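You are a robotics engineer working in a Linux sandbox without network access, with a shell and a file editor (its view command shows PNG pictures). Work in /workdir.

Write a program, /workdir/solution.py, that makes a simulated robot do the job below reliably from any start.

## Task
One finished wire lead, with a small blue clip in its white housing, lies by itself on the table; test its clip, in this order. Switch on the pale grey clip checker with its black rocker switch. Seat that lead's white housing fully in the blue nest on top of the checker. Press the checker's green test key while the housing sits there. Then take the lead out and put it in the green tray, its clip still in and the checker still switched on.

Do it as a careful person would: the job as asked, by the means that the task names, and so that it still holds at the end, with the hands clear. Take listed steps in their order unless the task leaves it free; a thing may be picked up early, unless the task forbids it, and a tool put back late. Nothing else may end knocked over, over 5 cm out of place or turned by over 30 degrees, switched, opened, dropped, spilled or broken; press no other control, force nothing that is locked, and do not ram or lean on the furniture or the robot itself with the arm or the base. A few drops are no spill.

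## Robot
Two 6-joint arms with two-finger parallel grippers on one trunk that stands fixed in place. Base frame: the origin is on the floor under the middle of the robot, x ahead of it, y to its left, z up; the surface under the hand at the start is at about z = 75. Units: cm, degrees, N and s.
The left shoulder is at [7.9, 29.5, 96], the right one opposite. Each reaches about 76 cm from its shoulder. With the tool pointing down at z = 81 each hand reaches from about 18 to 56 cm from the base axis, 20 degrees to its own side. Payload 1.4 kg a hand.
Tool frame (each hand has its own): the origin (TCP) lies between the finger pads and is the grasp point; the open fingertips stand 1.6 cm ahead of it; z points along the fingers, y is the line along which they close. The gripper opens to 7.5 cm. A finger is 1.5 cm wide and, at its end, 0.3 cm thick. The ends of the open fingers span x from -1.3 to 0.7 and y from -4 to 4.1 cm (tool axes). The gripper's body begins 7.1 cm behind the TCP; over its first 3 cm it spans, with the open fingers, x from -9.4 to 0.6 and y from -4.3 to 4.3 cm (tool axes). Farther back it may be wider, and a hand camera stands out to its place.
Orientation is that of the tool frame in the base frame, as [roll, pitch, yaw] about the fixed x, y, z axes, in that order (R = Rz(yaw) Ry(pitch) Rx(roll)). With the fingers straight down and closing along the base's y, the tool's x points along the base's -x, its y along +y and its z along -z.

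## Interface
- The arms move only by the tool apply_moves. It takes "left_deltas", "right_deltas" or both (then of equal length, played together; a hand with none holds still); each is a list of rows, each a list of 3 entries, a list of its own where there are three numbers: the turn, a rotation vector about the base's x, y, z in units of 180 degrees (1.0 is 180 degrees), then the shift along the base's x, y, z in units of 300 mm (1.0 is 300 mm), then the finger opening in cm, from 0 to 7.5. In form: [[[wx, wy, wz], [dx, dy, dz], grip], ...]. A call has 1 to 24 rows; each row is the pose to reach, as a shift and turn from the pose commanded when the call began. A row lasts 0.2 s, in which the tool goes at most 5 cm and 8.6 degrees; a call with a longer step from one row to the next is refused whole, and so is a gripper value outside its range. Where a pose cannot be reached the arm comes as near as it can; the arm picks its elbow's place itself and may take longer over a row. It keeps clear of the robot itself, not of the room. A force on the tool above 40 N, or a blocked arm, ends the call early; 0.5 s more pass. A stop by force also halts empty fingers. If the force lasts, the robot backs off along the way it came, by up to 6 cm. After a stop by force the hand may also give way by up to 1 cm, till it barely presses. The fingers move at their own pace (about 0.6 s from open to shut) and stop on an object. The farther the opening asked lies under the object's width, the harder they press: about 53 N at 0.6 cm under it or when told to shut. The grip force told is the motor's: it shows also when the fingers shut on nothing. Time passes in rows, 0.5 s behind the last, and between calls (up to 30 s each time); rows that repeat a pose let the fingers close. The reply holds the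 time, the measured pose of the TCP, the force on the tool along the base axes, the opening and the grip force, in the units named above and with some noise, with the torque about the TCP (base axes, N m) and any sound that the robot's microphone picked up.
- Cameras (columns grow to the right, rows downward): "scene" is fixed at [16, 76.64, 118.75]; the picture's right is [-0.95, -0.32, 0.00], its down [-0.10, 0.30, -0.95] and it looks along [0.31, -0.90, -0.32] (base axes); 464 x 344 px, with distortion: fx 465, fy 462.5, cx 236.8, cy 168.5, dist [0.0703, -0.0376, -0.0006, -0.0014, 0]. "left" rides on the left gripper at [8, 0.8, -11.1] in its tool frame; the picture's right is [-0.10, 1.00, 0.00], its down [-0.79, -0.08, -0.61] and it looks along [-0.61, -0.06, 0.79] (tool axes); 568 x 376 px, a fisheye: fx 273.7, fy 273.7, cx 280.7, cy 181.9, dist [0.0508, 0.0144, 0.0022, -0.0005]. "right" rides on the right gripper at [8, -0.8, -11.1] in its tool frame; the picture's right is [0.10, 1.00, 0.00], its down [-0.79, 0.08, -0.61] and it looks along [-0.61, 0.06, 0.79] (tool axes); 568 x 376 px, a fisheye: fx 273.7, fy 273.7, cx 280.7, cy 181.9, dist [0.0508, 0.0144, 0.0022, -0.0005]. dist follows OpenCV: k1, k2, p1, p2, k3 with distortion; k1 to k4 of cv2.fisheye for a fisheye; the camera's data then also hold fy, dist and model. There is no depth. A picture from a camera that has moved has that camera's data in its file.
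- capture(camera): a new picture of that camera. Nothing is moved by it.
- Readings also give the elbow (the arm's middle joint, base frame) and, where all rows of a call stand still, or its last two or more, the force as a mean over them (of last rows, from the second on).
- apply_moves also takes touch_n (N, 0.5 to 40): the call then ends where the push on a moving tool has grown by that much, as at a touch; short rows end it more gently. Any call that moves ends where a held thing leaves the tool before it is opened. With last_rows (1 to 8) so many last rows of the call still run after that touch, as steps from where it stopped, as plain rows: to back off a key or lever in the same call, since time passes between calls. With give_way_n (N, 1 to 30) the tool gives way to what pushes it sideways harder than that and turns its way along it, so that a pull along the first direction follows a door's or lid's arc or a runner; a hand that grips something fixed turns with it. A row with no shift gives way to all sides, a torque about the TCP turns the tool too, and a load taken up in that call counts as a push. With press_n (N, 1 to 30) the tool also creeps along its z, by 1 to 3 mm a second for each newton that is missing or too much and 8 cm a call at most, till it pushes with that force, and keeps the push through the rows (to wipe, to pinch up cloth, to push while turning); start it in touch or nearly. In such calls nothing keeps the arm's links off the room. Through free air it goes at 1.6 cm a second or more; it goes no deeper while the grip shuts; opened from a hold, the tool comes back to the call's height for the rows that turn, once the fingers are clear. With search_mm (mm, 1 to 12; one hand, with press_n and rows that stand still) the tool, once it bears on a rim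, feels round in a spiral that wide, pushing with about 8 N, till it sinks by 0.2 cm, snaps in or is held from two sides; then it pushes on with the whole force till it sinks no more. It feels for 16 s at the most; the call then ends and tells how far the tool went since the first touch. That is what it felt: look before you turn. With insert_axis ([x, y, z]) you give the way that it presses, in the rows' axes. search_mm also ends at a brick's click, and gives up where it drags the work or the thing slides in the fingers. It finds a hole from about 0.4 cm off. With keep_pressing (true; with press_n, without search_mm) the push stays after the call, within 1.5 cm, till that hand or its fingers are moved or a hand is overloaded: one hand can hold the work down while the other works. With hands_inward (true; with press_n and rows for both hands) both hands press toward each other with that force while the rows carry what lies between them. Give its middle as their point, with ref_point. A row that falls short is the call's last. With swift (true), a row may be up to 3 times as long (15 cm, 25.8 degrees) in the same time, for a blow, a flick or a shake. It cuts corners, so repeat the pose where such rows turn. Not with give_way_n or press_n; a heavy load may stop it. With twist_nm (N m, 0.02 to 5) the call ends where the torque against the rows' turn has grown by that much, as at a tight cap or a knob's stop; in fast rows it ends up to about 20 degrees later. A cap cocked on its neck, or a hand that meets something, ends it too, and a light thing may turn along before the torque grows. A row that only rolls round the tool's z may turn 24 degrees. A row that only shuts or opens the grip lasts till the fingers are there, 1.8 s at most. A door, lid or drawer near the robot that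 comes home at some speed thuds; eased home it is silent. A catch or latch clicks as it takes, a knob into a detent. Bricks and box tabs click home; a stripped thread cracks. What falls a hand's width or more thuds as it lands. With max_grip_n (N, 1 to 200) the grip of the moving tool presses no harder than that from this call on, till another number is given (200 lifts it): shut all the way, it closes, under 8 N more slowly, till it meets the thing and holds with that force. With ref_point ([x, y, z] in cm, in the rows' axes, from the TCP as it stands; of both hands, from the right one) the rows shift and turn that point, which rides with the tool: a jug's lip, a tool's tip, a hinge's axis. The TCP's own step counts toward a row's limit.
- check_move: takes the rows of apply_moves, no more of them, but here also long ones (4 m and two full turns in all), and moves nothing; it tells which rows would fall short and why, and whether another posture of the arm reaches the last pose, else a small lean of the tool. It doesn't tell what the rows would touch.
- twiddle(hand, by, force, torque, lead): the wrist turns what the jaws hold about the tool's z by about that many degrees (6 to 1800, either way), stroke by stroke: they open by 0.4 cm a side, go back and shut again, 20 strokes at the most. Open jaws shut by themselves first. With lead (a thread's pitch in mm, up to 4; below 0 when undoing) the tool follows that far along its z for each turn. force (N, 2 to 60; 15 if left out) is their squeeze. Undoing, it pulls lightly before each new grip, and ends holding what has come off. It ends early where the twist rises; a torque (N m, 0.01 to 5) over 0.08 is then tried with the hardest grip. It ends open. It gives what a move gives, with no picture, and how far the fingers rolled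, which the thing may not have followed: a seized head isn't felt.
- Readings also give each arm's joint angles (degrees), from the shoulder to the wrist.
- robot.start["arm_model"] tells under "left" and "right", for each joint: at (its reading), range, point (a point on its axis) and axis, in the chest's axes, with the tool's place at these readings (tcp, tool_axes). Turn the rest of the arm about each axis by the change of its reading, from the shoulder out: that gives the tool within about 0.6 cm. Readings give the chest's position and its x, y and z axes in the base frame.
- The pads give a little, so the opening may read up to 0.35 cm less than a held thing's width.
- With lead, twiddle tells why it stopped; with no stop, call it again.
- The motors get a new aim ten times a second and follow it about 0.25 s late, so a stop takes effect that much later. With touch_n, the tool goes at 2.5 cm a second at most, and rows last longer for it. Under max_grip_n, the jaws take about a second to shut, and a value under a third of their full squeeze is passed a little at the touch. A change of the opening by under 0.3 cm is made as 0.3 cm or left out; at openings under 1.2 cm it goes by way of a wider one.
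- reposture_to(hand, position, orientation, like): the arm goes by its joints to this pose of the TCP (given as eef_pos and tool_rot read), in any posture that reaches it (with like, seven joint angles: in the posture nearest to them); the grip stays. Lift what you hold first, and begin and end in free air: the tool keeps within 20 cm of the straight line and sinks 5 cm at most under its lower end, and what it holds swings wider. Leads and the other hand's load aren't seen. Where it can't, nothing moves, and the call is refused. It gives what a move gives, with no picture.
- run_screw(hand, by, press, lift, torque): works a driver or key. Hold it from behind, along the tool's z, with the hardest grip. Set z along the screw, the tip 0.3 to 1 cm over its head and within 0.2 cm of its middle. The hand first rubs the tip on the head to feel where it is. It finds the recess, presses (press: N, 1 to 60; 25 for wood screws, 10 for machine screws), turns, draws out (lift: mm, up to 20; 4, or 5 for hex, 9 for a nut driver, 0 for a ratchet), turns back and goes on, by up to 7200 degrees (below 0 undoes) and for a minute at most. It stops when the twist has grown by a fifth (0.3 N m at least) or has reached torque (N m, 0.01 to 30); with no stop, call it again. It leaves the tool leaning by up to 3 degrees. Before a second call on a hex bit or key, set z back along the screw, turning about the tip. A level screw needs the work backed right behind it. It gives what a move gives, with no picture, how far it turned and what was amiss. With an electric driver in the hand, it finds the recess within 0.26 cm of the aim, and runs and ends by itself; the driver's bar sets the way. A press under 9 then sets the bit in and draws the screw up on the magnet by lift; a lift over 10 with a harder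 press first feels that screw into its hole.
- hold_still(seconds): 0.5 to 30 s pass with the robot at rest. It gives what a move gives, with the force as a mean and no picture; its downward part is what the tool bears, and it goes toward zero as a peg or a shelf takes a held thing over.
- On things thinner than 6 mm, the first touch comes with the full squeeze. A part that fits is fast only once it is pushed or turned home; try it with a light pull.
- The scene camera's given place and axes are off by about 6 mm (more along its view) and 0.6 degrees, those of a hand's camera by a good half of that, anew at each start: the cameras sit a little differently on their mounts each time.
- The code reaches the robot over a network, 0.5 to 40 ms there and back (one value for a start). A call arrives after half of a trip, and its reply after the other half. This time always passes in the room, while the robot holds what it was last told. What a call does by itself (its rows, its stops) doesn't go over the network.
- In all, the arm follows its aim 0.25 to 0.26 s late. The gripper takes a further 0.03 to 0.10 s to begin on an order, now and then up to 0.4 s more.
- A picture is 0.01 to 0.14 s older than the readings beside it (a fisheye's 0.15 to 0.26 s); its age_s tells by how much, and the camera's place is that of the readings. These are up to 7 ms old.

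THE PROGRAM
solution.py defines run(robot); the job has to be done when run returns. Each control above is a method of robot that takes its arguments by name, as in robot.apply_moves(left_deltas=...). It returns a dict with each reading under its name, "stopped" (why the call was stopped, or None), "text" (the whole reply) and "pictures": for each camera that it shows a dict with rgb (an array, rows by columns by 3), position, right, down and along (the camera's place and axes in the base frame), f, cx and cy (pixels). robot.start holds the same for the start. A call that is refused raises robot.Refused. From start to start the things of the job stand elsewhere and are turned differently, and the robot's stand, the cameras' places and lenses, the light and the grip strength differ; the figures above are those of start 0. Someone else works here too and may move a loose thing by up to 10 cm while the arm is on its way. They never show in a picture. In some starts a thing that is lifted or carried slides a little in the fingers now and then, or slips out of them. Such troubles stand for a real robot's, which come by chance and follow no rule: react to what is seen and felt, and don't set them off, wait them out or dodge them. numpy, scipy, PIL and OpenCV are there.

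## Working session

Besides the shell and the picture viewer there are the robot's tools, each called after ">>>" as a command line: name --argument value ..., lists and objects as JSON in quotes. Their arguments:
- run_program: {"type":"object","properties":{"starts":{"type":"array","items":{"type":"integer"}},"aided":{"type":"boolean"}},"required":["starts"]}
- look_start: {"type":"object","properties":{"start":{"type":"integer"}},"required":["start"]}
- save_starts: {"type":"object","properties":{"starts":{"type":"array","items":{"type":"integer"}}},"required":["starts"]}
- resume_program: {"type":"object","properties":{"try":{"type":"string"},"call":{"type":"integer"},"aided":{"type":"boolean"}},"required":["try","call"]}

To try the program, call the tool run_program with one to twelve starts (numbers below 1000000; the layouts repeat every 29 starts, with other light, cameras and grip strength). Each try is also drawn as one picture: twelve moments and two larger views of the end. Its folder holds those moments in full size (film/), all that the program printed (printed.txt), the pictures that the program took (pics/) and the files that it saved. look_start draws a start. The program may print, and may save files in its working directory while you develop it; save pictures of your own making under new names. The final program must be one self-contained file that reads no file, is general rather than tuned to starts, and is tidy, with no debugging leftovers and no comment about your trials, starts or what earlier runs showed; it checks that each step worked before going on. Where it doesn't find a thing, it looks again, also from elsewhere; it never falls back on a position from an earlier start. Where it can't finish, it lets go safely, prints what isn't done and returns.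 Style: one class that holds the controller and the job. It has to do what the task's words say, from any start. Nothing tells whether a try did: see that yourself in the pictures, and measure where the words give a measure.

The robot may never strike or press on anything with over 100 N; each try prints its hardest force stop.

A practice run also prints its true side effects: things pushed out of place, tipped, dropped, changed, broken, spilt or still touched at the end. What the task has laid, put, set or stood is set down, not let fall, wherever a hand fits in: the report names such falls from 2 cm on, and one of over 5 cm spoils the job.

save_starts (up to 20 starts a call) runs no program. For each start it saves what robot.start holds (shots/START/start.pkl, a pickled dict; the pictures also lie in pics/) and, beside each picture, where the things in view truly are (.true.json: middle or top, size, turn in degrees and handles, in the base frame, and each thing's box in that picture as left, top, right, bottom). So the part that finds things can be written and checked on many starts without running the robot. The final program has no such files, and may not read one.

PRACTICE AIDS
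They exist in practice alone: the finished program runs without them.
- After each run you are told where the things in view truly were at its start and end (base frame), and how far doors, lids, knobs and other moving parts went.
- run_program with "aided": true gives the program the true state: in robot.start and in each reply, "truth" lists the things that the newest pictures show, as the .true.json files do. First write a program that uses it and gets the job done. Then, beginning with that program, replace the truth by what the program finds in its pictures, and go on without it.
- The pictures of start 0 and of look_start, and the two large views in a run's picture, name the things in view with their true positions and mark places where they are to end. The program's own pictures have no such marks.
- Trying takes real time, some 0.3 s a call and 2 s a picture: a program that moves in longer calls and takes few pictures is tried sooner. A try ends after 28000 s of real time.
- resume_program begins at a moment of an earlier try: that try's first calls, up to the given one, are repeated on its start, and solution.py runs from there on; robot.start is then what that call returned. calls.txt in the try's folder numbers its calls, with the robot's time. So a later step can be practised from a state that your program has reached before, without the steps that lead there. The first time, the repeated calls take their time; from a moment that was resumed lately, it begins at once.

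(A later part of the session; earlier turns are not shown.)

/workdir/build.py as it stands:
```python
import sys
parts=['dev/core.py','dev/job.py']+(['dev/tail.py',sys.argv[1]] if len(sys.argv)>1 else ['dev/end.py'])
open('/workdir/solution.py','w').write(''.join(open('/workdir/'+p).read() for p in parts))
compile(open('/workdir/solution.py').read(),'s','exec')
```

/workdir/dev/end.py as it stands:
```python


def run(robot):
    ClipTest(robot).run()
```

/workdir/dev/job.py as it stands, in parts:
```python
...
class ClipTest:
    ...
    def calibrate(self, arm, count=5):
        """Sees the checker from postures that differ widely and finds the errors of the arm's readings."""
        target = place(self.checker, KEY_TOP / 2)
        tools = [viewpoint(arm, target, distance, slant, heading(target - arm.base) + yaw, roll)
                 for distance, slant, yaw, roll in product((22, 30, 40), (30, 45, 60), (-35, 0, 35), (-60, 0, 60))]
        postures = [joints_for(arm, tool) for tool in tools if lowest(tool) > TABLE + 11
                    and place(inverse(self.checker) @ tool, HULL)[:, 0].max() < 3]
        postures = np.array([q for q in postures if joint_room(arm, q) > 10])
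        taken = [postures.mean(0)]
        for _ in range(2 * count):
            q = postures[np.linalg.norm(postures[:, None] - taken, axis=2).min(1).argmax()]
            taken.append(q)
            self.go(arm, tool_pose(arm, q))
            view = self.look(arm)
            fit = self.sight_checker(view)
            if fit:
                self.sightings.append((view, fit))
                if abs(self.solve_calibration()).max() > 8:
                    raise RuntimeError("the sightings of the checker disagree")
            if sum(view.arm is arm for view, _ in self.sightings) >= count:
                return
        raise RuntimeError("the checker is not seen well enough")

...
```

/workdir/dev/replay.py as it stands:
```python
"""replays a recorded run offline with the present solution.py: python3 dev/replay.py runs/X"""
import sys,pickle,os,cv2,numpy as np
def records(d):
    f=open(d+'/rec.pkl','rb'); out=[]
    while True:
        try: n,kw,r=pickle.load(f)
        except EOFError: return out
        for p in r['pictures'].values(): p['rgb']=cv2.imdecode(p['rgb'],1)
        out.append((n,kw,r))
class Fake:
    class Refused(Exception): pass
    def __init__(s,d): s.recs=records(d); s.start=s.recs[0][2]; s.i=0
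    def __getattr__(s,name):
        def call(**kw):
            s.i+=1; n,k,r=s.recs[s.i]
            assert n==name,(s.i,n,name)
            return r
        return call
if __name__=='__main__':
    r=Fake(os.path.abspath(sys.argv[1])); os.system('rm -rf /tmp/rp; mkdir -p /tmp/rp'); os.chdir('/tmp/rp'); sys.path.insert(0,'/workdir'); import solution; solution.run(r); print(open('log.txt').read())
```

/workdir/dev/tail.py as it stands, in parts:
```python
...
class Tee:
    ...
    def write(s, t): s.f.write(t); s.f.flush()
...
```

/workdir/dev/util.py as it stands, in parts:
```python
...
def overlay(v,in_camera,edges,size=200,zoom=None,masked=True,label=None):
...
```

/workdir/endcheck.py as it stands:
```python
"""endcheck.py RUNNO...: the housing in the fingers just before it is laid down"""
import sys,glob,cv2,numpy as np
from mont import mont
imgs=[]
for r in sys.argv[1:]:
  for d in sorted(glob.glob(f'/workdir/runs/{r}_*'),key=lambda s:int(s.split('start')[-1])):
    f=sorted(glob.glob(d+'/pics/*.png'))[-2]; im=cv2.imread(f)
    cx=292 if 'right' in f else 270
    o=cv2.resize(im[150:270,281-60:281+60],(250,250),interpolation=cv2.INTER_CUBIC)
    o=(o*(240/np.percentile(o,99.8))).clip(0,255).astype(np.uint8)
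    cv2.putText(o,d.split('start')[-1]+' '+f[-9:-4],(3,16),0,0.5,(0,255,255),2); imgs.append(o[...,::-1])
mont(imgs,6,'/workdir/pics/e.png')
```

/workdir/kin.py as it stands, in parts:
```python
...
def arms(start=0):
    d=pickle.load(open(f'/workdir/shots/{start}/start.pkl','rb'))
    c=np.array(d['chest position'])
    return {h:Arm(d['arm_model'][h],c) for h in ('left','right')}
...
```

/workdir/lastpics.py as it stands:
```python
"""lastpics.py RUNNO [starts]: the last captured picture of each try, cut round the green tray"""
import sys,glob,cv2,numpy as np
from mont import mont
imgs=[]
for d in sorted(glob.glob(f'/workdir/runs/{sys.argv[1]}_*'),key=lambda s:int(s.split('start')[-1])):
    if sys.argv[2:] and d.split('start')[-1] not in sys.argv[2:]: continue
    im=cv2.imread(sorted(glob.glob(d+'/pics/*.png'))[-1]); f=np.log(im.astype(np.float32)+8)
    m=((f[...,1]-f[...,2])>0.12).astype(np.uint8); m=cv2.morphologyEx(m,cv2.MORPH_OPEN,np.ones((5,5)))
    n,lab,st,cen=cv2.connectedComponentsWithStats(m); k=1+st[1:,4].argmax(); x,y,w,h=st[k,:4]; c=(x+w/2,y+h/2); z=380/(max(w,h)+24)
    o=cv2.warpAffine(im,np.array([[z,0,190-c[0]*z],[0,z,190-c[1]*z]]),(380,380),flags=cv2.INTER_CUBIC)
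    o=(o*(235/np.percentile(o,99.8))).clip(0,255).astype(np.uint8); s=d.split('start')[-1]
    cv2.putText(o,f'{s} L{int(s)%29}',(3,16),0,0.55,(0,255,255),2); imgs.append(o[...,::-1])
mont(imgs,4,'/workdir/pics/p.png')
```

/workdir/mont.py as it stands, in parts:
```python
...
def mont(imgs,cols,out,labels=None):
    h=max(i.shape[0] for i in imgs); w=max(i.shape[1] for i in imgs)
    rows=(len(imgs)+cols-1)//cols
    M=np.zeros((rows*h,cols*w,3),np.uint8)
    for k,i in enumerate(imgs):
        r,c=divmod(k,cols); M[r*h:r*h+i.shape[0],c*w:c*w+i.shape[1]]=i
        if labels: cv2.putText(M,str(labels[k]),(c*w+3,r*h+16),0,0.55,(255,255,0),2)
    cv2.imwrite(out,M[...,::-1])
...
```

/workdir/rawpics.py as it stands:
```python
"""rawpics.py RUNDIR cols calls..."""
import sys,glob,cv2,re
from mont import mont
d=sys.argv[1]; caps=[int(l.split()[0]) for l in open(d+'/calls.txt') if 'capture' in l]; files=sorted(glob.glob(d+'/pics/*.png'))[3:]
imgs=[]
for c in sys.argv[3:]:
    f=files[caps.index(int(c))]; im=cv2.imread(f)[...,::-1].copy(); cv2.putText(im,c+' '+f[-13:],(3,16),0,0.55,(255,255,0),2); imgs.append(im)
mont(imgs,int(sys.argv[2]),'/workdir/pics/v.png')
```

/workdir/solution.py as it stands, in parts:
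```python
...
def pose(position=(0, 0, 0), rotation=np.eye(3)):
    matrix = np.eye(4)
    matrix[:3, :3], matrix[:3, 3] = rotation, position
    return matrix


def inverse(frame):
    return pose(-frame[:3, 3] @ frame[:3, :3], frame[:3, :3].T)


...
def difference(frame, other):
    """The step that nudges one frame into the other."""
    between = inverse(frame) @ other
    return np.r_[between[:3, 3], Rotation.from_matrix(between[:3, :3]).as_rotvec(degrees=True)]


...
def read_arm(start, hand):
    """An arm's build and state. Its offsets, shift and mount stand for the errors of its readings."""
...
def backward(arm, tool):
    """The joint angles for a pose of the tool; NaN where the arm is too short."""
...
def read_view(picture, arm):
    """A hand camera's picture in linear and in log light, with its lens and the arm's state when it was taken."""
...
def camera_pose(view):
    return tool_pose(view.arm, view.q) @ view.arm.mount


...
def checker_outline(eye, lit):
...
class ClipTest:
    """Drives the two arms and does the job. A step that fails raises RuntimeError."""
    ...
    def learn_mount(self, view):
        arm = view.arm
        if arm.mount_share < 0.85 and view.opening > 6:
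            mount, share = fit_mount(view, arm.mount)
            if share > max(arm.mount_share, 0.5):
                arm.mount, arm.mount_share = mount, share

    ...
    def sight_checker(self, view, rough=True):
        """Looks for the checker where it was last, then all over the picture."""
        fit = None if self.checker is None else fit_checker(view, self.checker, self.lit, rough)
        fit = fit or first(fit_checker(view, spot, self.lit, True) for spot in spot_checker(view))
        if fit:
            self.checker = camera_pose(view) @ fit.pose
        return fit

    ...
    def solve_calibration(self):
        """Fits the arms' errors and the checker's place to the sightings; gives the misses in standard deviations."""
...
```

```bash
cd /workdir && python3 lastpics.py 032 && for s in 316590 899230; do echo == $s; head -50 runs/032_start$s/calls.txt | awk '{printf "%s:%s ", $1, substr($4,1,4)}'; echo; ls runs/032_start$s/pics | grep png | head -26 | tr '\n' ' '; echo; done; cat mont.py
```

```text
== 316590
1:appl 2:appl 3:capt 4:appl 5:capt 6:appl 7:capt 8:appl 9:capt 10:appl 11:appl 12:capt 13:appl 14:appl 15:capt 16:appl 17:appl 18:capt 19:appl 20:capt 21:appl 22:capt 23:appl 24:capt 25:appl 26:appl 27:appl 28:capt 29:appl 30:appl 31:capt 32:appl 33:appl 34:capt 35:appl 36:appl 37:capt 38:appl 39:appl 40:capt 41:appl 42:appl 43:repo 44:repo 45:appl 46:capt 47:appl 48:capt 49:appl 50:appl 
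000_left.png 000_right.png 000_scene.png 004_left.png 007_left.png 010_left.png 013_left.png 017_left.png 021_left.png 025_left.png 028_left.png 030_left.png 033_left.png 038_right.png 042_right.png 046_right.png 050_right.png 054_right.png 061_left.png 064_left.png 068_left.png 072_left.png 076_left.png 078_left.png 081_left.png 083_left.png 
== 899230
1:appl 2:appl 3:capt 4:appl 5:capt 6:appl 7:capt 8:appl 9:capt 10:appl 11:appl 12:capt 13:appl 14:appl 15:capt 16:appl 17:appl 18:repo 19:repo 20:appl 21:capt 22:appl 23:capt 24:appl 25:appl 26:capt 27:appl 28:appl 29:capt 30:appl 31:appl 32:capt 33:appl 34:capt 35:appl 36:capt 37:appl 38:capt 39:appl 40:appl 41:appl 42:capt 43:appl 44:appl 45:capt 46:appl 47:appl 48:capt 49:appl 50:appl 
000_left.png 000_right.png 000_scene.png 004_left.png 007_left.png 010_left.png 013_left.png 017_left.png 021_left.png 029_left.png 032_left.png 036_left.png 040_left.png 044_left.png 047_left.png 050_left.png 053_left.png 058_right.png 062_right.png 066_right.png 070_right.png 073_right.png 075_right.png 079_right.png 084_right.png 087_right.png 
import sys,pickle,cv2,numpy as np
def mont(imgs,cols,out,labels=None):
    h=max(i.shape[0] for i in imgs); w=max(i.shape[1] for i in imgs)
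    rows=(len(imgs)+cols-1)//cols
    M=np.zeros((rows*h,cols*w,3),np.uint8)
    for k,i in enumerate(imgs):
        r,c=divmod(k,cols); M[r*h:r*h+i.shape[0],c*w:c*w+i.shape[1]]=i
        if labels: cv2.putText(M,str(labels[k]),(c*w+3,r*h+16),0,0.55,(255,255,0),2)
    cv2.imwrite(out,M[...,::-1])
if __name__=='__main__':
    d=sys.argv[1]; tags=sys.argv[3:]
    imgs=[list(pickle.load(open(f'{d}/{t}.pkl','rb'))['pictures'].values())[0]['rgb'] for t in tags]
    mont(imgs,int(sys.argv[2]),'/workdir/pics/v.png',tags)
```

View /workdir/pics/p.png

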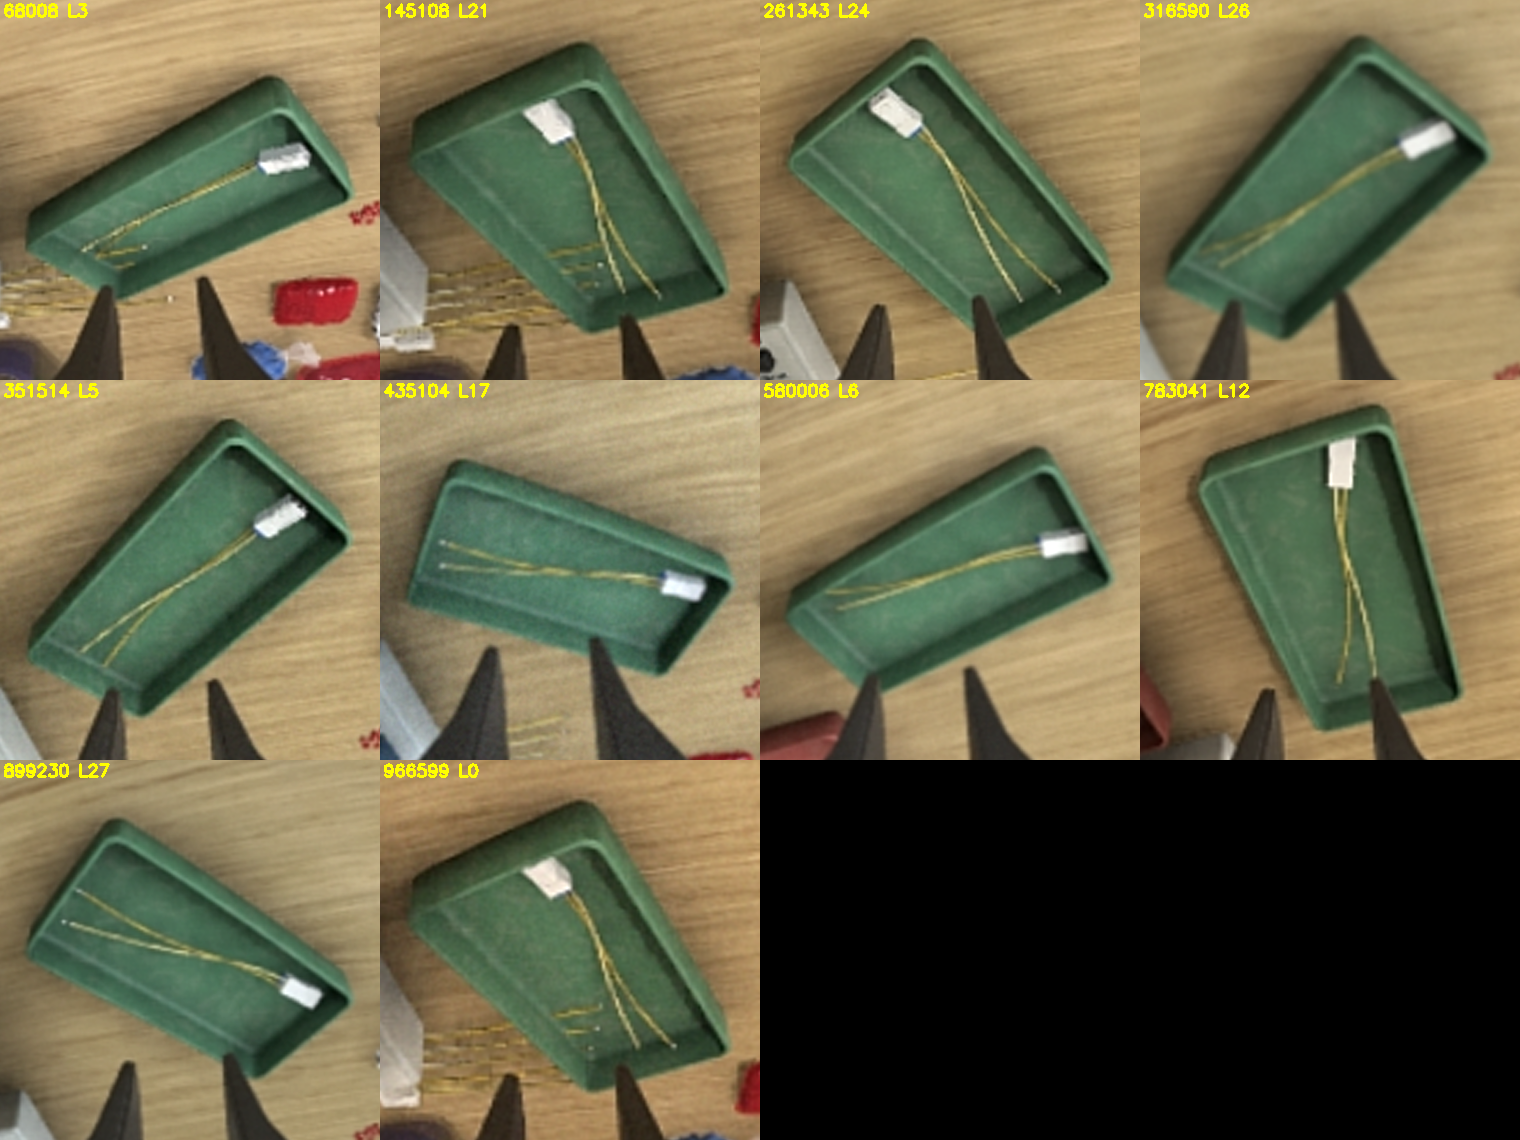

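```bash
cd /workdir; ls; ls dev | tr '\n' ' '; echo; cat util.py 2>/dev/null || cat dev/util.py
```

```text
build.py
crop.py
dev
dist.py
dry.py
endcheck.py
endpics.py
fits.py
kin.py
lastpics.py
mont.py
notes_in.py
pics
plot.py
pv.py
rawpics.py
runs
shots
solution.py
start0
summ.py
tab.py
tr.py
M.pkl ba.py base0.py base1.py cal.pkl cal.py cal2.py cal3.py calq.pkl core.py core_v1.py core_v2.py dry.py e1.py e2.py e3.py e4.py e5.py e6.py e7.py e8.py e9.py end.py final_a.py final_b.py fing.py full.py inj.py job.py job_v1.py job_v2.py layouts.pkl mkset.py replay.py st17_handed.pkl st17_home.pkl st17_hover.pkl st17_low.pkl st17_survey.pkl t_a.py t_b.py t_c.py t_chk.py t_col.py t_k.py t_k2.py t_kp.py t_lay.py t_lay2.py t_lead.py t_lying.py t_lying2.py t_lying3.py t_lying4.py t_nest.py t_plan.py t_plan2.py t_plan3.py t_r3.py t_reach.py t_reg.py t_sim.py t_st.py t_still.py t_top.py t_tray.py t_tray10.py t_tray11.py t_tray12.py t_tray13.py t_tray2.py t_tray3.py t_tray4.py t_tray5.py t_tray6.py t_tray7.py t_tray8.py t_tray9.py t_wire.py tail.py util.py v0.py 
import sys,pickle,json,glob,time; sys.path[:0]=['/workdir','/workdir/dev']
from core import *
from mont import mont
np.set_printoptions(precision=2,suppress=True,linewidth=220)
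def pview(r,h,start):
    arm=read_arm(start,h); arm.q=backward(arm,read_tool(r,h)); arm.opening=r[h+'_gripper_width']
    return read_view(r['pictures'][h],arm)
def rgb(v): return (v.linear**(1/2.2)*255).clip(0,255).astype(np.uint8)
def overlay(v,in_camera,edges,size=200,zoom=None,masked=True,label=None):
    e,p,n=draw_outline(v,in_camera,edges,masked)
    if not len(p): return cv2.resize(rgb(v),(size*2,size*2))
    c=(p.min(0)+p.max(0))/2; w=max((p.max(0)-p.min(0)).max()*1.2+10,40); z=zoom or 2*size/w
    M=np.array([[z,0,size-c[0]*z],[0,z,size-c[1]*z]])
    o=cv2.warpAffine(((v.linear/np.percentile(v.linear,99.5)).clip(0,1)**(1/2.4)*255).astype(np.uint8),M,(2*size,2*size),flags=cv2.INTER_CUBIC)
    for a in p*z+M[:,2]: cv2.circle(o,tuple((a*16).astype(int)),20,(255,0,255),-1,cv2.LINE_AA,4)
    if label: cv2.putText(o,label,(3,14),0,0.45,(255,255,0),1)
    return o
from replay import records
import copy
def views(run,state):
    """all captured views of a run with the calibration of a saved state"""
    st=pickle.load(open(state,'rb')); arms={a.name:a for a in st['arms']}; out={}; last={}
    for i,(n,kw,r) in enumerate(records(run)):
        if 'left_eef_pos' in r: last=r
        if n=='capture':
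            h=kw['camera']; a=arms[h]; a.q=read_joints(a,last); a.opening=last[h+'_gripper_width']
            v=read_view(r['pictures'][h],a); v.truth={t['name']:t for t in r.get('truth') or []}; v.reply=last; v.tools={k:tool_pose(b,read_joints(b,last)) for k,b in arms.items()}; out[i]=v
    return st,out
def P(T): return f'{T[:3, 3]} {Rotation.from_matrix(T[:3, :3]).as_euler("xyz", degrees=True).round(1)}'
def raw_view(run,call,opening=1.0):
    """a view of a final (unrecorded) run, with the camera's place as read"""
    caps=[int(l.split()[0]) for l in open(run+'/calls.txt') if 'capture' in l]; f=sorted(glob.glob(run+'/pics/*.png'))[3:][caps.index(call)]
    h=f.split('_')[-1][:-4]; start=pickle.load(open('/workdir/shots/0/start.pkl','rb')); arm=read_arm(start,h)
    def pic(f): p=json.load(open(f[:-3]+'json')); p['rgb']=cv2.imread(f)[...,::-1]; return p
    p=pic(f); u,_,w=np.linalg.svd(np.array([p['right'],p['down'],p['along']]).T)
    arm.q=backward(arm,pose(p['position'],u@w)@inverse(arm.mount)); p0=pic(run+f'/pics/000_{h}.png')
    arm.mount=fit_mount(read_view(p0,arm),arm.mount)[0]; arm.opening=opening
    return read_view(p,arm)
```

```bash
cd /workdir && cat > dev/t_dis.py <<'EOF'
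from util import *
import importlib.util
spec=importlib.util.spec_from_file_location('S',sys.argv[1]); S=importlib.util.module_from_spec(spec); spec.loader.exec_module(S)
start=pickle.load(open('/workdir/shots/0/start.pkl','rb'))
def pic(f): p=json.load(open(f[:-3]+'json')); p['rgb']=cv2.imread(f)[...,::-1]; return p
def load(run):
    caps=[int(l.split()[0]) for l in open(run+'/calls.txt') if 'capture' in l]; files=sorted(glob.glob(run+'/pics/*.png'))[3:]
    c=S.ClipTest.__new__(S.ClipTest); c.arms=[S.read_arm(start,h) for h in S.HANDS]; c.checker=None; c.lit=set(); c.sightings=[]
    given={a.name:a.mount for a in c.arms}
    for a in c.arms: c.learn_mount(S.read_view(pic(run+f'/pics/000_{a.name}.png'),a))
    def view(k):
        f=files[k]; a=c.arms['right' in f]; p=pic(f); u,_,w=np.linalg.svd(np.array([p['right'],p['down'],p['along']]).T)
        a.q=S.backward(a,S.pose(p['position'],u@w)@S.inverse(given[a.name])); v=S.read_view(p,a); c.learn_mount(v); v.call=caps[k]; return v
    return c,view,caps
if __name__=='__main__':
  imgs=[]
  for run,last in (('runs/032_start316590',40),('runs/032_start899230',15)):
    c,view,caps=load(run); print(run)
    for k,call in enumerate(caps):
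        if call>last: break
        v=view(k)
        if k==0: c.sight_checker(v); continue
        if v.arm.name=='left' and sum(w.arm is v.arm for w,_ in c.sightings)>=5: continue
        fit=c.sight_checker(v)
        if fit:
            c.sightings.append((v,fit)); m=c.solve_calibration()
            print(call,v.arm.name,'share %.2f mount %.2f'%(fit.share,v.arm.mount_share),'max %.1f'%abs(m).max(),abs(m[18:].reshape(-1,6)).max(1).round(1), m[-6:].round(1), difference(c.checker,S.camera_pose(v)@fit.pose))
            imgs.append(overlay(v,fit.pose,lambda e:S.checker_outline(e,set()),size=150,label=f'{run[-6:]} {call} {fit.share:.2f}'))
        else: print(call,v.arm.name,'no fit')
    print([a.offsets for a in c.arms],c.checker[:3,3])
  mont(imgs,5,'/workdir/pics/v.png')
EOF
python3 dev/t_dis.py solution.py
```

```text
runs/032_start316590
5 left no fit
7 left no fit
9 left share 0.82 mount 1.00 max 0.8 [0.4] [-0.  -0.  -0.1 -0.1 -0.4  0. ] [-0.   -0.   -0.01 -0.03 -0.14  0.  ]
12 left share 0.94 mount 1.00 max 0.9 [0.9 0.8] [-0.2 -0.1  0.1 -0.8 -0.2  0.7] [-0.02 -0.01  0.01 -0.25 -0.09  0.22]
15 left share 0.90 mount 1.00 max 2.4 [1.2 1.1 2.4] [ 0.3 -1.6 -2.4  0.4 -1.  -0.4] [ 0.04 -0.16 -0.25  0.14 -0.39 -0.14]
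18 left share 0.99 mount 1.00 max 3.1 [1.1 0.9 3.1 1.6] [-1.6 -0.4  1.   0.5 -1.1  1.1] [-0.19 -0.04  0.11  0.16 -0.37  0.36]
20 left share 0.95 mount 1.00 max 2.9 [2.5 1.4 2.9 1.2 1.1] [-1.   1.1 -0.4  0.2  0.6  0.5] [-0.12  0.14 -0.04  0.05  0.2   0.17]
28 right share 0.68 mount 1.00 max 4.2 [2.6 1.3 2.9 1.1 1.  1.3] [-0.1  0.1 -0.3  0.9 -1.3 -0.3] [-0.01  0.02 -0.04  0.4  -0.58 -0.17]
31 right share 1.00 mount 1.00 max 5.4 [2.4 1.4 2.8 1.3 1.2 5.4 1.6] [-1.6 -1.5  0.2 -0.2  0.4  1.4] [-0.19 -0.15  0.02 -0.06  0.15  0.45]
34 right share 0.90 mount 1.00 max 9.3 [2.4 1.4 2.8 1.2 1.2 9.3 2.  1.7] [ 0.5 -1.7  0.5  0.8  1.3  1.2] [ 0.05 -0.17  0.06  0.29  0.47  0.38]
37 right share 0.88 mount 1.00 max 9.6 [2.4 1.4 2.9 1.2 1.2 9.6 1.1 1.4 3.6] [-3.6 -0.9  1.4 -1.4  1.4  0.1] [-0.48 -0.1   0.16 -0.51  0.56  0.02]
40 right share 0.92 mount 1.00 max 10.0 [ 2.4  1.4  2.9  1.2  1.2 10.   1.1  1.6  2.8  3.2] [-3.2 -2.   0.7 -0.3  0.8  0.2] [-0.42 -0.22  0.07 -0.12  0.28  0.07]
[array([ 0.81,  0.51,  0.76,  0.52, -0.22, -1.26]), array([-0.4 ,  0.58,  0.53,  3.58,  2.87,  2.2 ])] [66.96  3.63 80.7 ]
runs/032_start899230
5 left no fit
7 left no fit
9 left share 0.92 mount 0.98 max 1.4 [0.4] [ 0.  -0.  -0.1 -0.2 -0.4  0. ] [ 0.   -0.   -0.01 -0.07 -0.15  0.  ]
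12 left share 0.97 mount 0.98 max 1.4 [1.2 0.7] [-0.2  0.1  0.2 -0.5  0.4  0.7] [-0.02  0.01  0.03 -0.14  0.14  0.22]
15 left share 1.00 mount 0.98 max 1.6 [1.6 1.1 1.4] [ 0.6 -1.3 -1.4  0.2 -0.1 -0.2] [ 0.07 -0.13 -0.14  0.06 -0.05 -0.08]
[array([-0.  ,  0.27,  0.8 ,  1.72,  1.09, -4.28]), array([ 0.,  0.,  0.,  0., -0.,  0.])] [67.05  0.6  80.7 ]
```

View /workdir/pics/v.png

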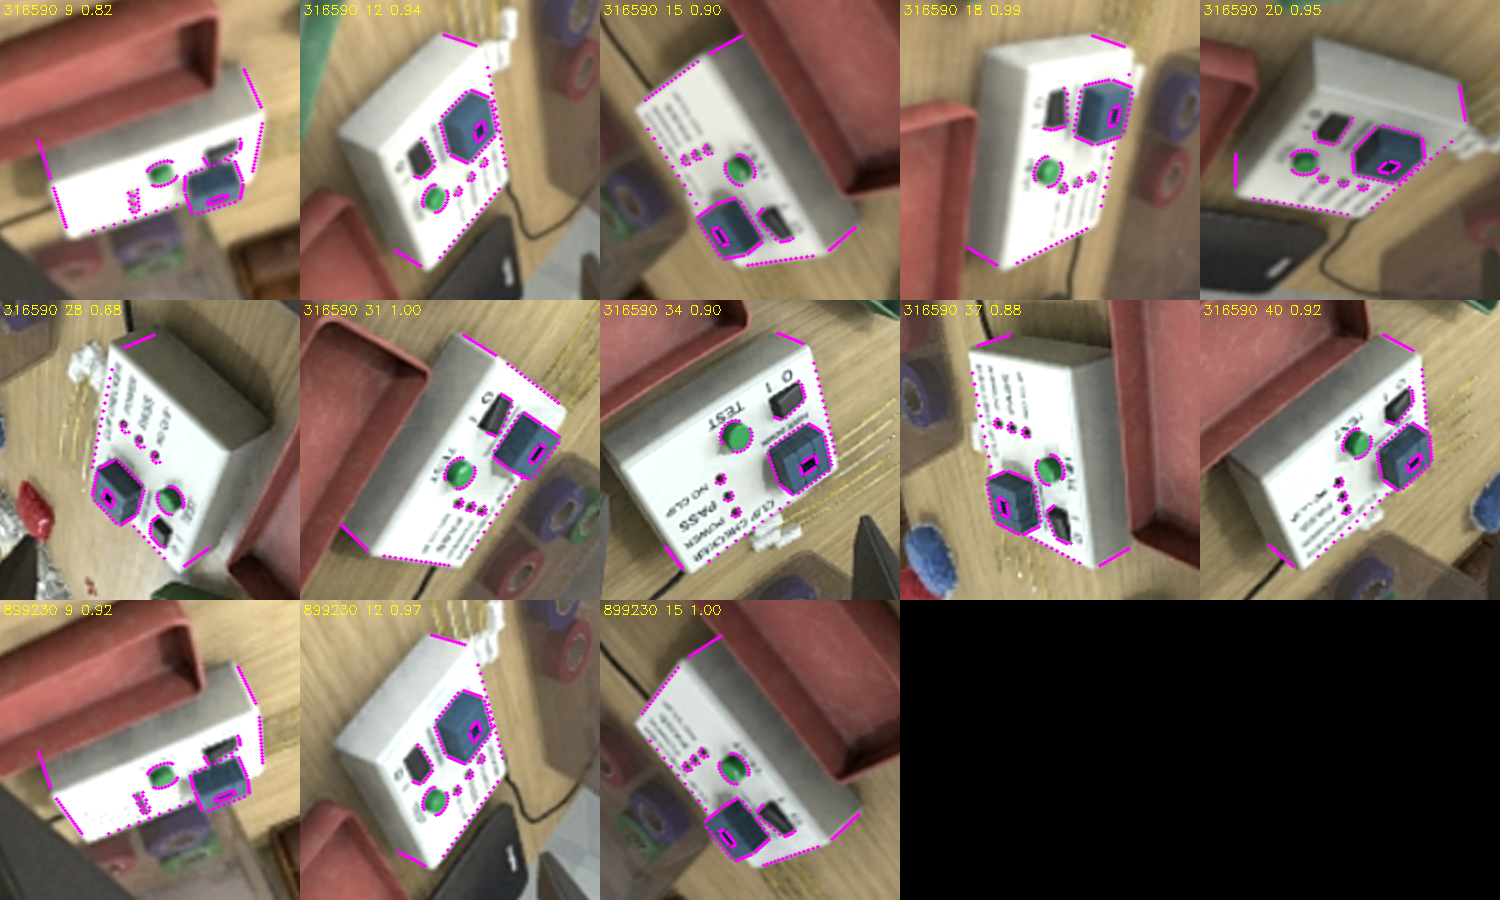

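```bash
cd /workdir && python3 rawpics.py runs/032_start899230 3 3 5 7 9 21 23 && cp pics/v.png pics/v1.png && python3 rawpics.py runs/032_start316590 3 3 5 7 46 48 28 && python3 -c "
import cv2,numpy as np
cv2.imwrite('pics/v2.png',cv2.resize(np.vstack([cv2.imread('pics/v1.png'),cv2.imread('pics/v.png')]),None,fx=.85,fy=.85,interpolation=cv2.INTER_AREA))"; for s in 899230 316590; do for f in $(ls runs/032_start$s/pics/*_left.json | sed -n 2,5p); do echo $f $(cut -c1-140 $f); done; done
```

```text
runs/032_start899230/pics/004_left.json {"position": [26.23, 20.39, 108.31], "right": [0.272, 0.9623, -0.0011], "down": [0.7829, -0.2207, 0.5818], "along": [0.5596, -0.1592, -0.813
runs/032_start899230/pics/007_left.json {"position": [19.23, 7.78, 104.2], "right": [0.4536, 0.891, 0.02], "down": [0.5589, -0.3018, 0.7724], "along": [0.6942, -0.3392, -0.6348], "
runs/032_start899230/pics/010_left.json {"position": [37.96, 20.71, 104.18], "right": [0.2096, 0.9775, 0.0203], "down": [0.6173, -0.1484, 0.7726], "along": [0.7583, -0.1495, -0.634
runs/032_start899230/pics/013_left.json {"position": [14.22, -4.96, 97.92], "right": [0.5454, 0.837, 0.0444], "down": [0.3268, -0.2612, 0.9083], "along": [0.7719, -0.4808, -0.4161]
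runs/032_start316590/pics/004_left.json {"position": [25.81, 20.35, 108.9], "right": [0.271, 0.9625, -0.0024], "down": [0.7859, -0.2199, 0.578], "along": [0.5558, -0.1585, -0.816],
runs/032_start316590/pics/007_left.json {"position": [18.8, 7.89, 104.72], "right": [0.4561, 0.8897, 0.0228], "down": [0.5579, -0.3057, 0.7716], "along": [0.6934, -0.3393, -0.6357]
runs/032_start316590/pics/010_left.json {"position": [37.31, 20.69, 104.57], "right": [0.2125, 0.977, 0.0185], "down": [0.6194, -0.1493, 0.7707], "along": [0.7558, -0.1524, -0.6369
runs/032_start316590/pics/013_left.json {"position": [13.57, -4.67, 98.14], "right": [0.5431, 0.8385, 0.0461], "down": [0.3271, -0.2619, 0.908], "along": [0.7733, -0.478, -0.4165],
```

View /workdir/pics/v2.png

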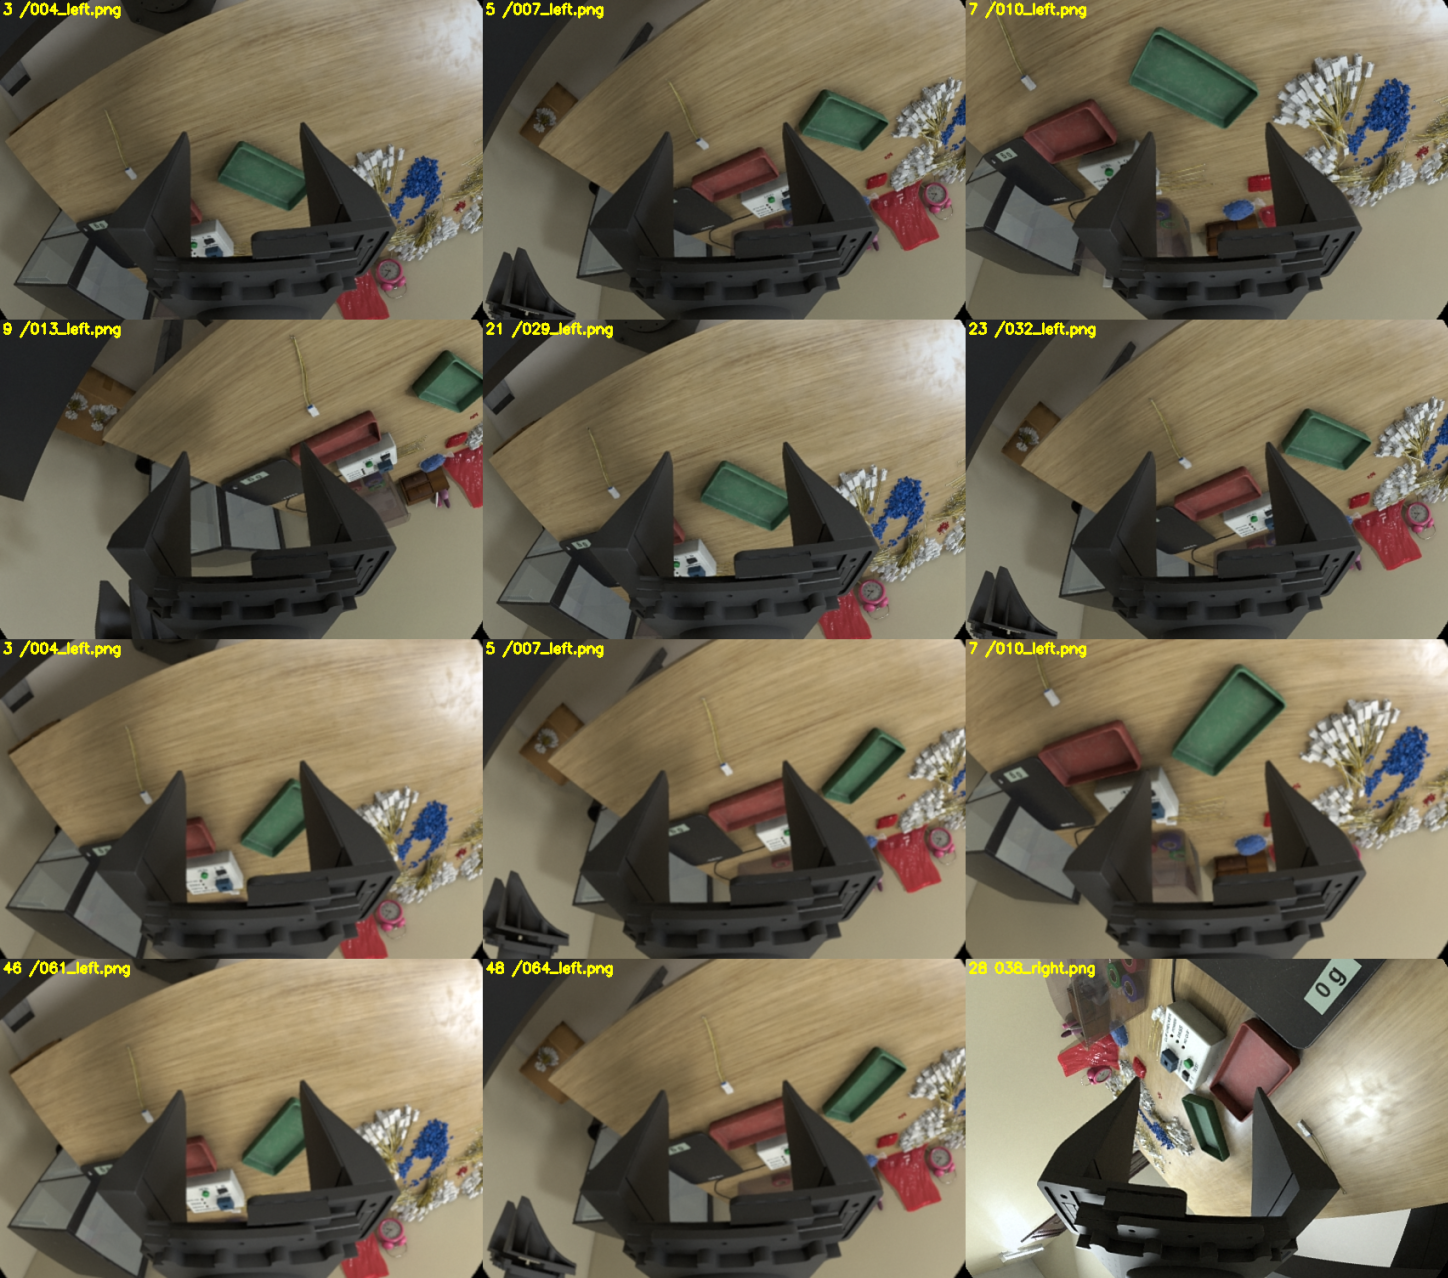

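```bash
cd /workdir && cat > dev/t_dis2.py <<'EOF'
from t_dis import *
def survey(run,verbose=True,imgs=None):
    c,view,caps=load(run); k=0; out=[]
    while True:
        v=view(k); k+=1
        if c.sight_checker(v): break
    nsearch=k
    for arm in c.arms:
        while sum(w.arm is arm for w,_ in c.sightings)<5 and k<len(caps):
            v=view(k); k+=1
            if v.arm is not arm: continue
            fit=c.sight_checker(v)
            if not fit:
                if verbose: print(v.call,'no fit')
                out.append((v.call,0,0)); continue
            c.sightings.append((v,fit)); m=c.solve_calibration(); out.append((v.call,fit.share,abs(m).max()))
            if verbose: print(v.call,v.arm.name,'share %.2f'%fit.share,'max %.1f'%abs(m).max(),abs(m[18:].reshape(-1,6)).max(1).round(1), difference(c.checker,S.camera_pose(v)@fit.pose))
            if imgs is not None: imgs.append(overlay(v,fit.pose,lambda e:S.checker_outline(e,set()),size=150,label=f'{run[-6:]} {v.call} {fit.share:.2f}'))
            if abs(m).max()>8: return c,nsearch,out,True
    return c,nsearch,out,False
if __name__=='__main__':
  imgs=[]
  for run in sys.argv[2:]:
    print(run); c,n,out,bad=survey(run,imgs=imgs); print('search',n,bad,[a.offsets for a in c.arms],c.checker[:3,3])
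  mont(imgs,5,'/workdir/pics/v.png')
EOF
python3 dev/t_dis2.py solution.py runs/032_start316590 runs/032_start899230
```

```text
runs/032_start316590
12 left share 0.94 max 0.8 [0.3] [-0.   -0.   -0.01 -0.06 -0.1   0.  ]
15 left share 0.90 max 1.4 [0.7 1.4] [ 0.05 -0.02 -0.03  0.12 -0.55 -0.25]
18 left share 0.99 max 3.2 [0.9 3.2 1.4] [-0.11  0.05  0.15  0.12 -0.35  0.26]
20 left share 0.95 max 3.3 [0.9 3.3 1.2 0.7] [-0.08  0.07 -0.01  0.07  0.2   0.07]
22 left share 0.97 max 3.8 [1.1 3.8 0.9 1.1 0.9] [-0.05 -0.09  0.08  0.22 -0.01 -0.04]
28 right share 0.87 max 3.8 [1.1 3.8 0.9 1.1 0.9 0.5] [-0.   -0.01 -0.01  0.17 -0.14  0.06]
31 right share 1.00 max 3.8 [1.1 3.8 0.9 1.1 0.9 0.8 0.8] [ 0.09  0.   -0.01  0.22 -0.21 -0.05]
34 right share 0.90 max 3.8 [1.1 3.8 0.9 1.1 0.9 1.4 1.2 2.1] [ 0.11 -0.21  0.01  0.23  0.37  0.18]
37 right share 0.88 max 3.8 [1.1 3.8 0.9 1.1 0.9 1.4 1.2 2.  2.4] [-0.31 -0.06  0.2  -0.31  0.43 -0.11]
40 right share 0.92 max 3.8 [1.2 3.8 0.9 1.1 0.8 2.  1.7 2.4 1.9 2.3] [-0.23 -0.26  0.05 -0.1   0.22 -0.12]
search 4 False [array([ 0.62,  0.25,  1.15,  0.39, -0.36, -1.3 ]), array([-0.27,  0.51, -0.07,  4.1 ,  2.92,  2.36])] [66.85  3.77 80.7 ]
runs/032_start899230
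12 left share 0.63 max 0.5 [0.3] [-0.    0.    0.01  0.07  0.11  0.  ]
15 left share 1.00 max 8.2 [8.2 2.6] [-0.11  0.05 -0.06 -0.62  0.17 -0.87]
search 4 True [array([-0.  ,  0.24,  0.33,  2.03,  0.52, -3.88]), array([ 0., -0.,  0., -0.,  0., -0.])] [67.2  -0.04 80.7 ]
```

```bash
cd /workdir && nproc && cat > dev/t_dis3.py <<'EOF'
from t_dis2 import *
from multiprocessing import Pool
cv2.setNumThreads(1)
def job(run):
    c,n,out,bad=survey(run,False); o=np.array(out)
    return f'{run[5:]:18s} search {n} nofit {int((o[:,1]==0).sum())} least shares {np.sort(o[o[:,1]>0,1])[:3]} max {o[:,2].max():.1f} {"BAD" if bad else ""}'
if __name__=='__main__':
    with Pool(4) as p:
        for l in p.map(job,sorted(glob.glob('runs/03[012]_*'))): print(l)
EOF
OMP_NUM_THREADS=1 OPENBLAS_NUM_THREADS=1 python3 dev/t_dis3.py solution.py
```

```text
2
030_start316588    search 4 nofit 0 least shares [0.86 0.91 0.93] max 4.8 
030_start346410    search 4 nofit 0 least shares [0.88 0.91 0.92] max 2.6 
030_start375319    search 2 nofit 0 least shares [0.81 0.82 0.9 ] max 3.1 
030_start379167    search 3 nofit 0 least shares [0.8  0.8  0.87] max 2.9 
030_start390343    search 5 nofit 0 least shares [0.77 0.84 0.91] max 2.8 
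030_start42137     search 4 nofit 0 least shares [0.82 0.82 0.88] max 3.0 
030_start550986    search 2 nofit 0 least shares [0.8  0.85 0.87] max 5.3 
030_start569023    search 2 nofit 0 least shares [0.78 0.84 0.88] max 3.0 
030_start597273    search 4 nofit 0 least shares [0.83 0.87 0.88] max 4.0 
030_start687606    search 2 nofit 0 least shares [0.83 0.84 0.84] max 3.7 
030_start729473    search 2 nofit 0 least shares [0.81 0.85 0.87] max 7.1 
030_start789719    search 2 nofit 0 least shares [0.81 0.87 0.88] max 2.9 
031_start124955    search 2 nofit 0 least shares [0.77 0.84 0.86] max 3.6 
031_start126627    search 3 nofit 0 least shares [0.82 0.86 0.87] max 2.8 
031_start278074    search 4 nofit 0 least shares [0.62 0.91 0.91] max 8.0 BAD
031_start502552    search 2 nofit 0 least shares [0.84 0.87 0.87] max 3.8 
031_start573900    search 2 nofit 0 least shares [0.83 0.89 0.9 ] max 3.7 
031_start582851    search 3 nofit 0 least shares [0.82 0.88 0.9 ] max 2.4 
031_start590239    search 2 nofit 0 least shares [0.83 0.84 0.85] max 5.1 
031_start631860    search 4 nofit 0 least shares [0.84 0.88 0.88] max 3.5 
031_start643361    search 3 nofit 0 least shares [0.8  0.85 0.86] max 3.8 
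031_start676522    search 2 nofit 0 least shares [0.82 0.85 0.89] max 3.3 
031_start7573      search 2 nofit 0 least shares [0.77 0.86 0.86] max 3.5 
031_start914862    search 2 nofit 0 least shares [0.83 0.89 0.89] max 3.6 
032_start145108    search 2 nofit 0 least shares [0.84 0.85 0.92] max 4.8 
032_start261343    search 4 nofit 0 least shares [0.83 0.85 0.86] max 4.3 
032_start316590    search 4 nofit 0 least shares [0.87 0.88 0.9 ] max 3.8 
032_start351514    search 4 nofit 0 least shares [0.89 0.89 0.9 ] max 2.9 
032_start435104    search 2 nofit 0 least shares [0.83 0.84 0.84] max 4.3 
032_start580006    search 2 nofit 0 least shares [0.81 0.87 0.88] max 4.0 
032_start68008     search 5 nofit 0 least shares [0.77 0.88 0.95] max 5.5 
032_start783041    search 2 nofit 0 least shares [0.79 0.85 0.85] max 3.3 
032_start899230    search 4 nofit 0 least shares [0.63 1.  ] max 8.2 BAD
032_start966599    search 4 nofit 0 least shares [0.83 0.84 0.88] max 2.9 
```

```bash
cd /workdir && python3 - <<'EOF'
p='dev/job.py'; s=open(p).read()
old="""            if fit:
                self.sightings.append((view, fit))
"""
new="""            if fit and fit.share > 0.72:
                self.sightings.append((view, fit))
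"""
assert s.count(old)==1; open(p,'w').write(s.replace(old,new))
EOF
python3 build.py && diff solution.py dev/final_b.py; cp solution.py dev/final_c.py; python3 -c "import solution"
python3 -c "
import random; random.seed(77)
L=[26,27,22,24,5,0,8,18,3,21,10,13]
print([29*random.randrange(1000,34000)+l for l in L])
L=[1,2,4,6,7,9,11,12,14,15,16,17]
print([29*random.randrange(1000,34000)+l for l in L])"
```

```text
961c961
<             if fit and fit.share > 0.72:
---
>             if fit:
[509324, 648409, 404021, 486064, 396029, 247660, 584561, 934108, 480968, 305478, 980442, 33624]
[561035, 82884, 973853, 357170, 392435, 767465, 376547, 659008, 639986, 251938, 194693, 523815]
```

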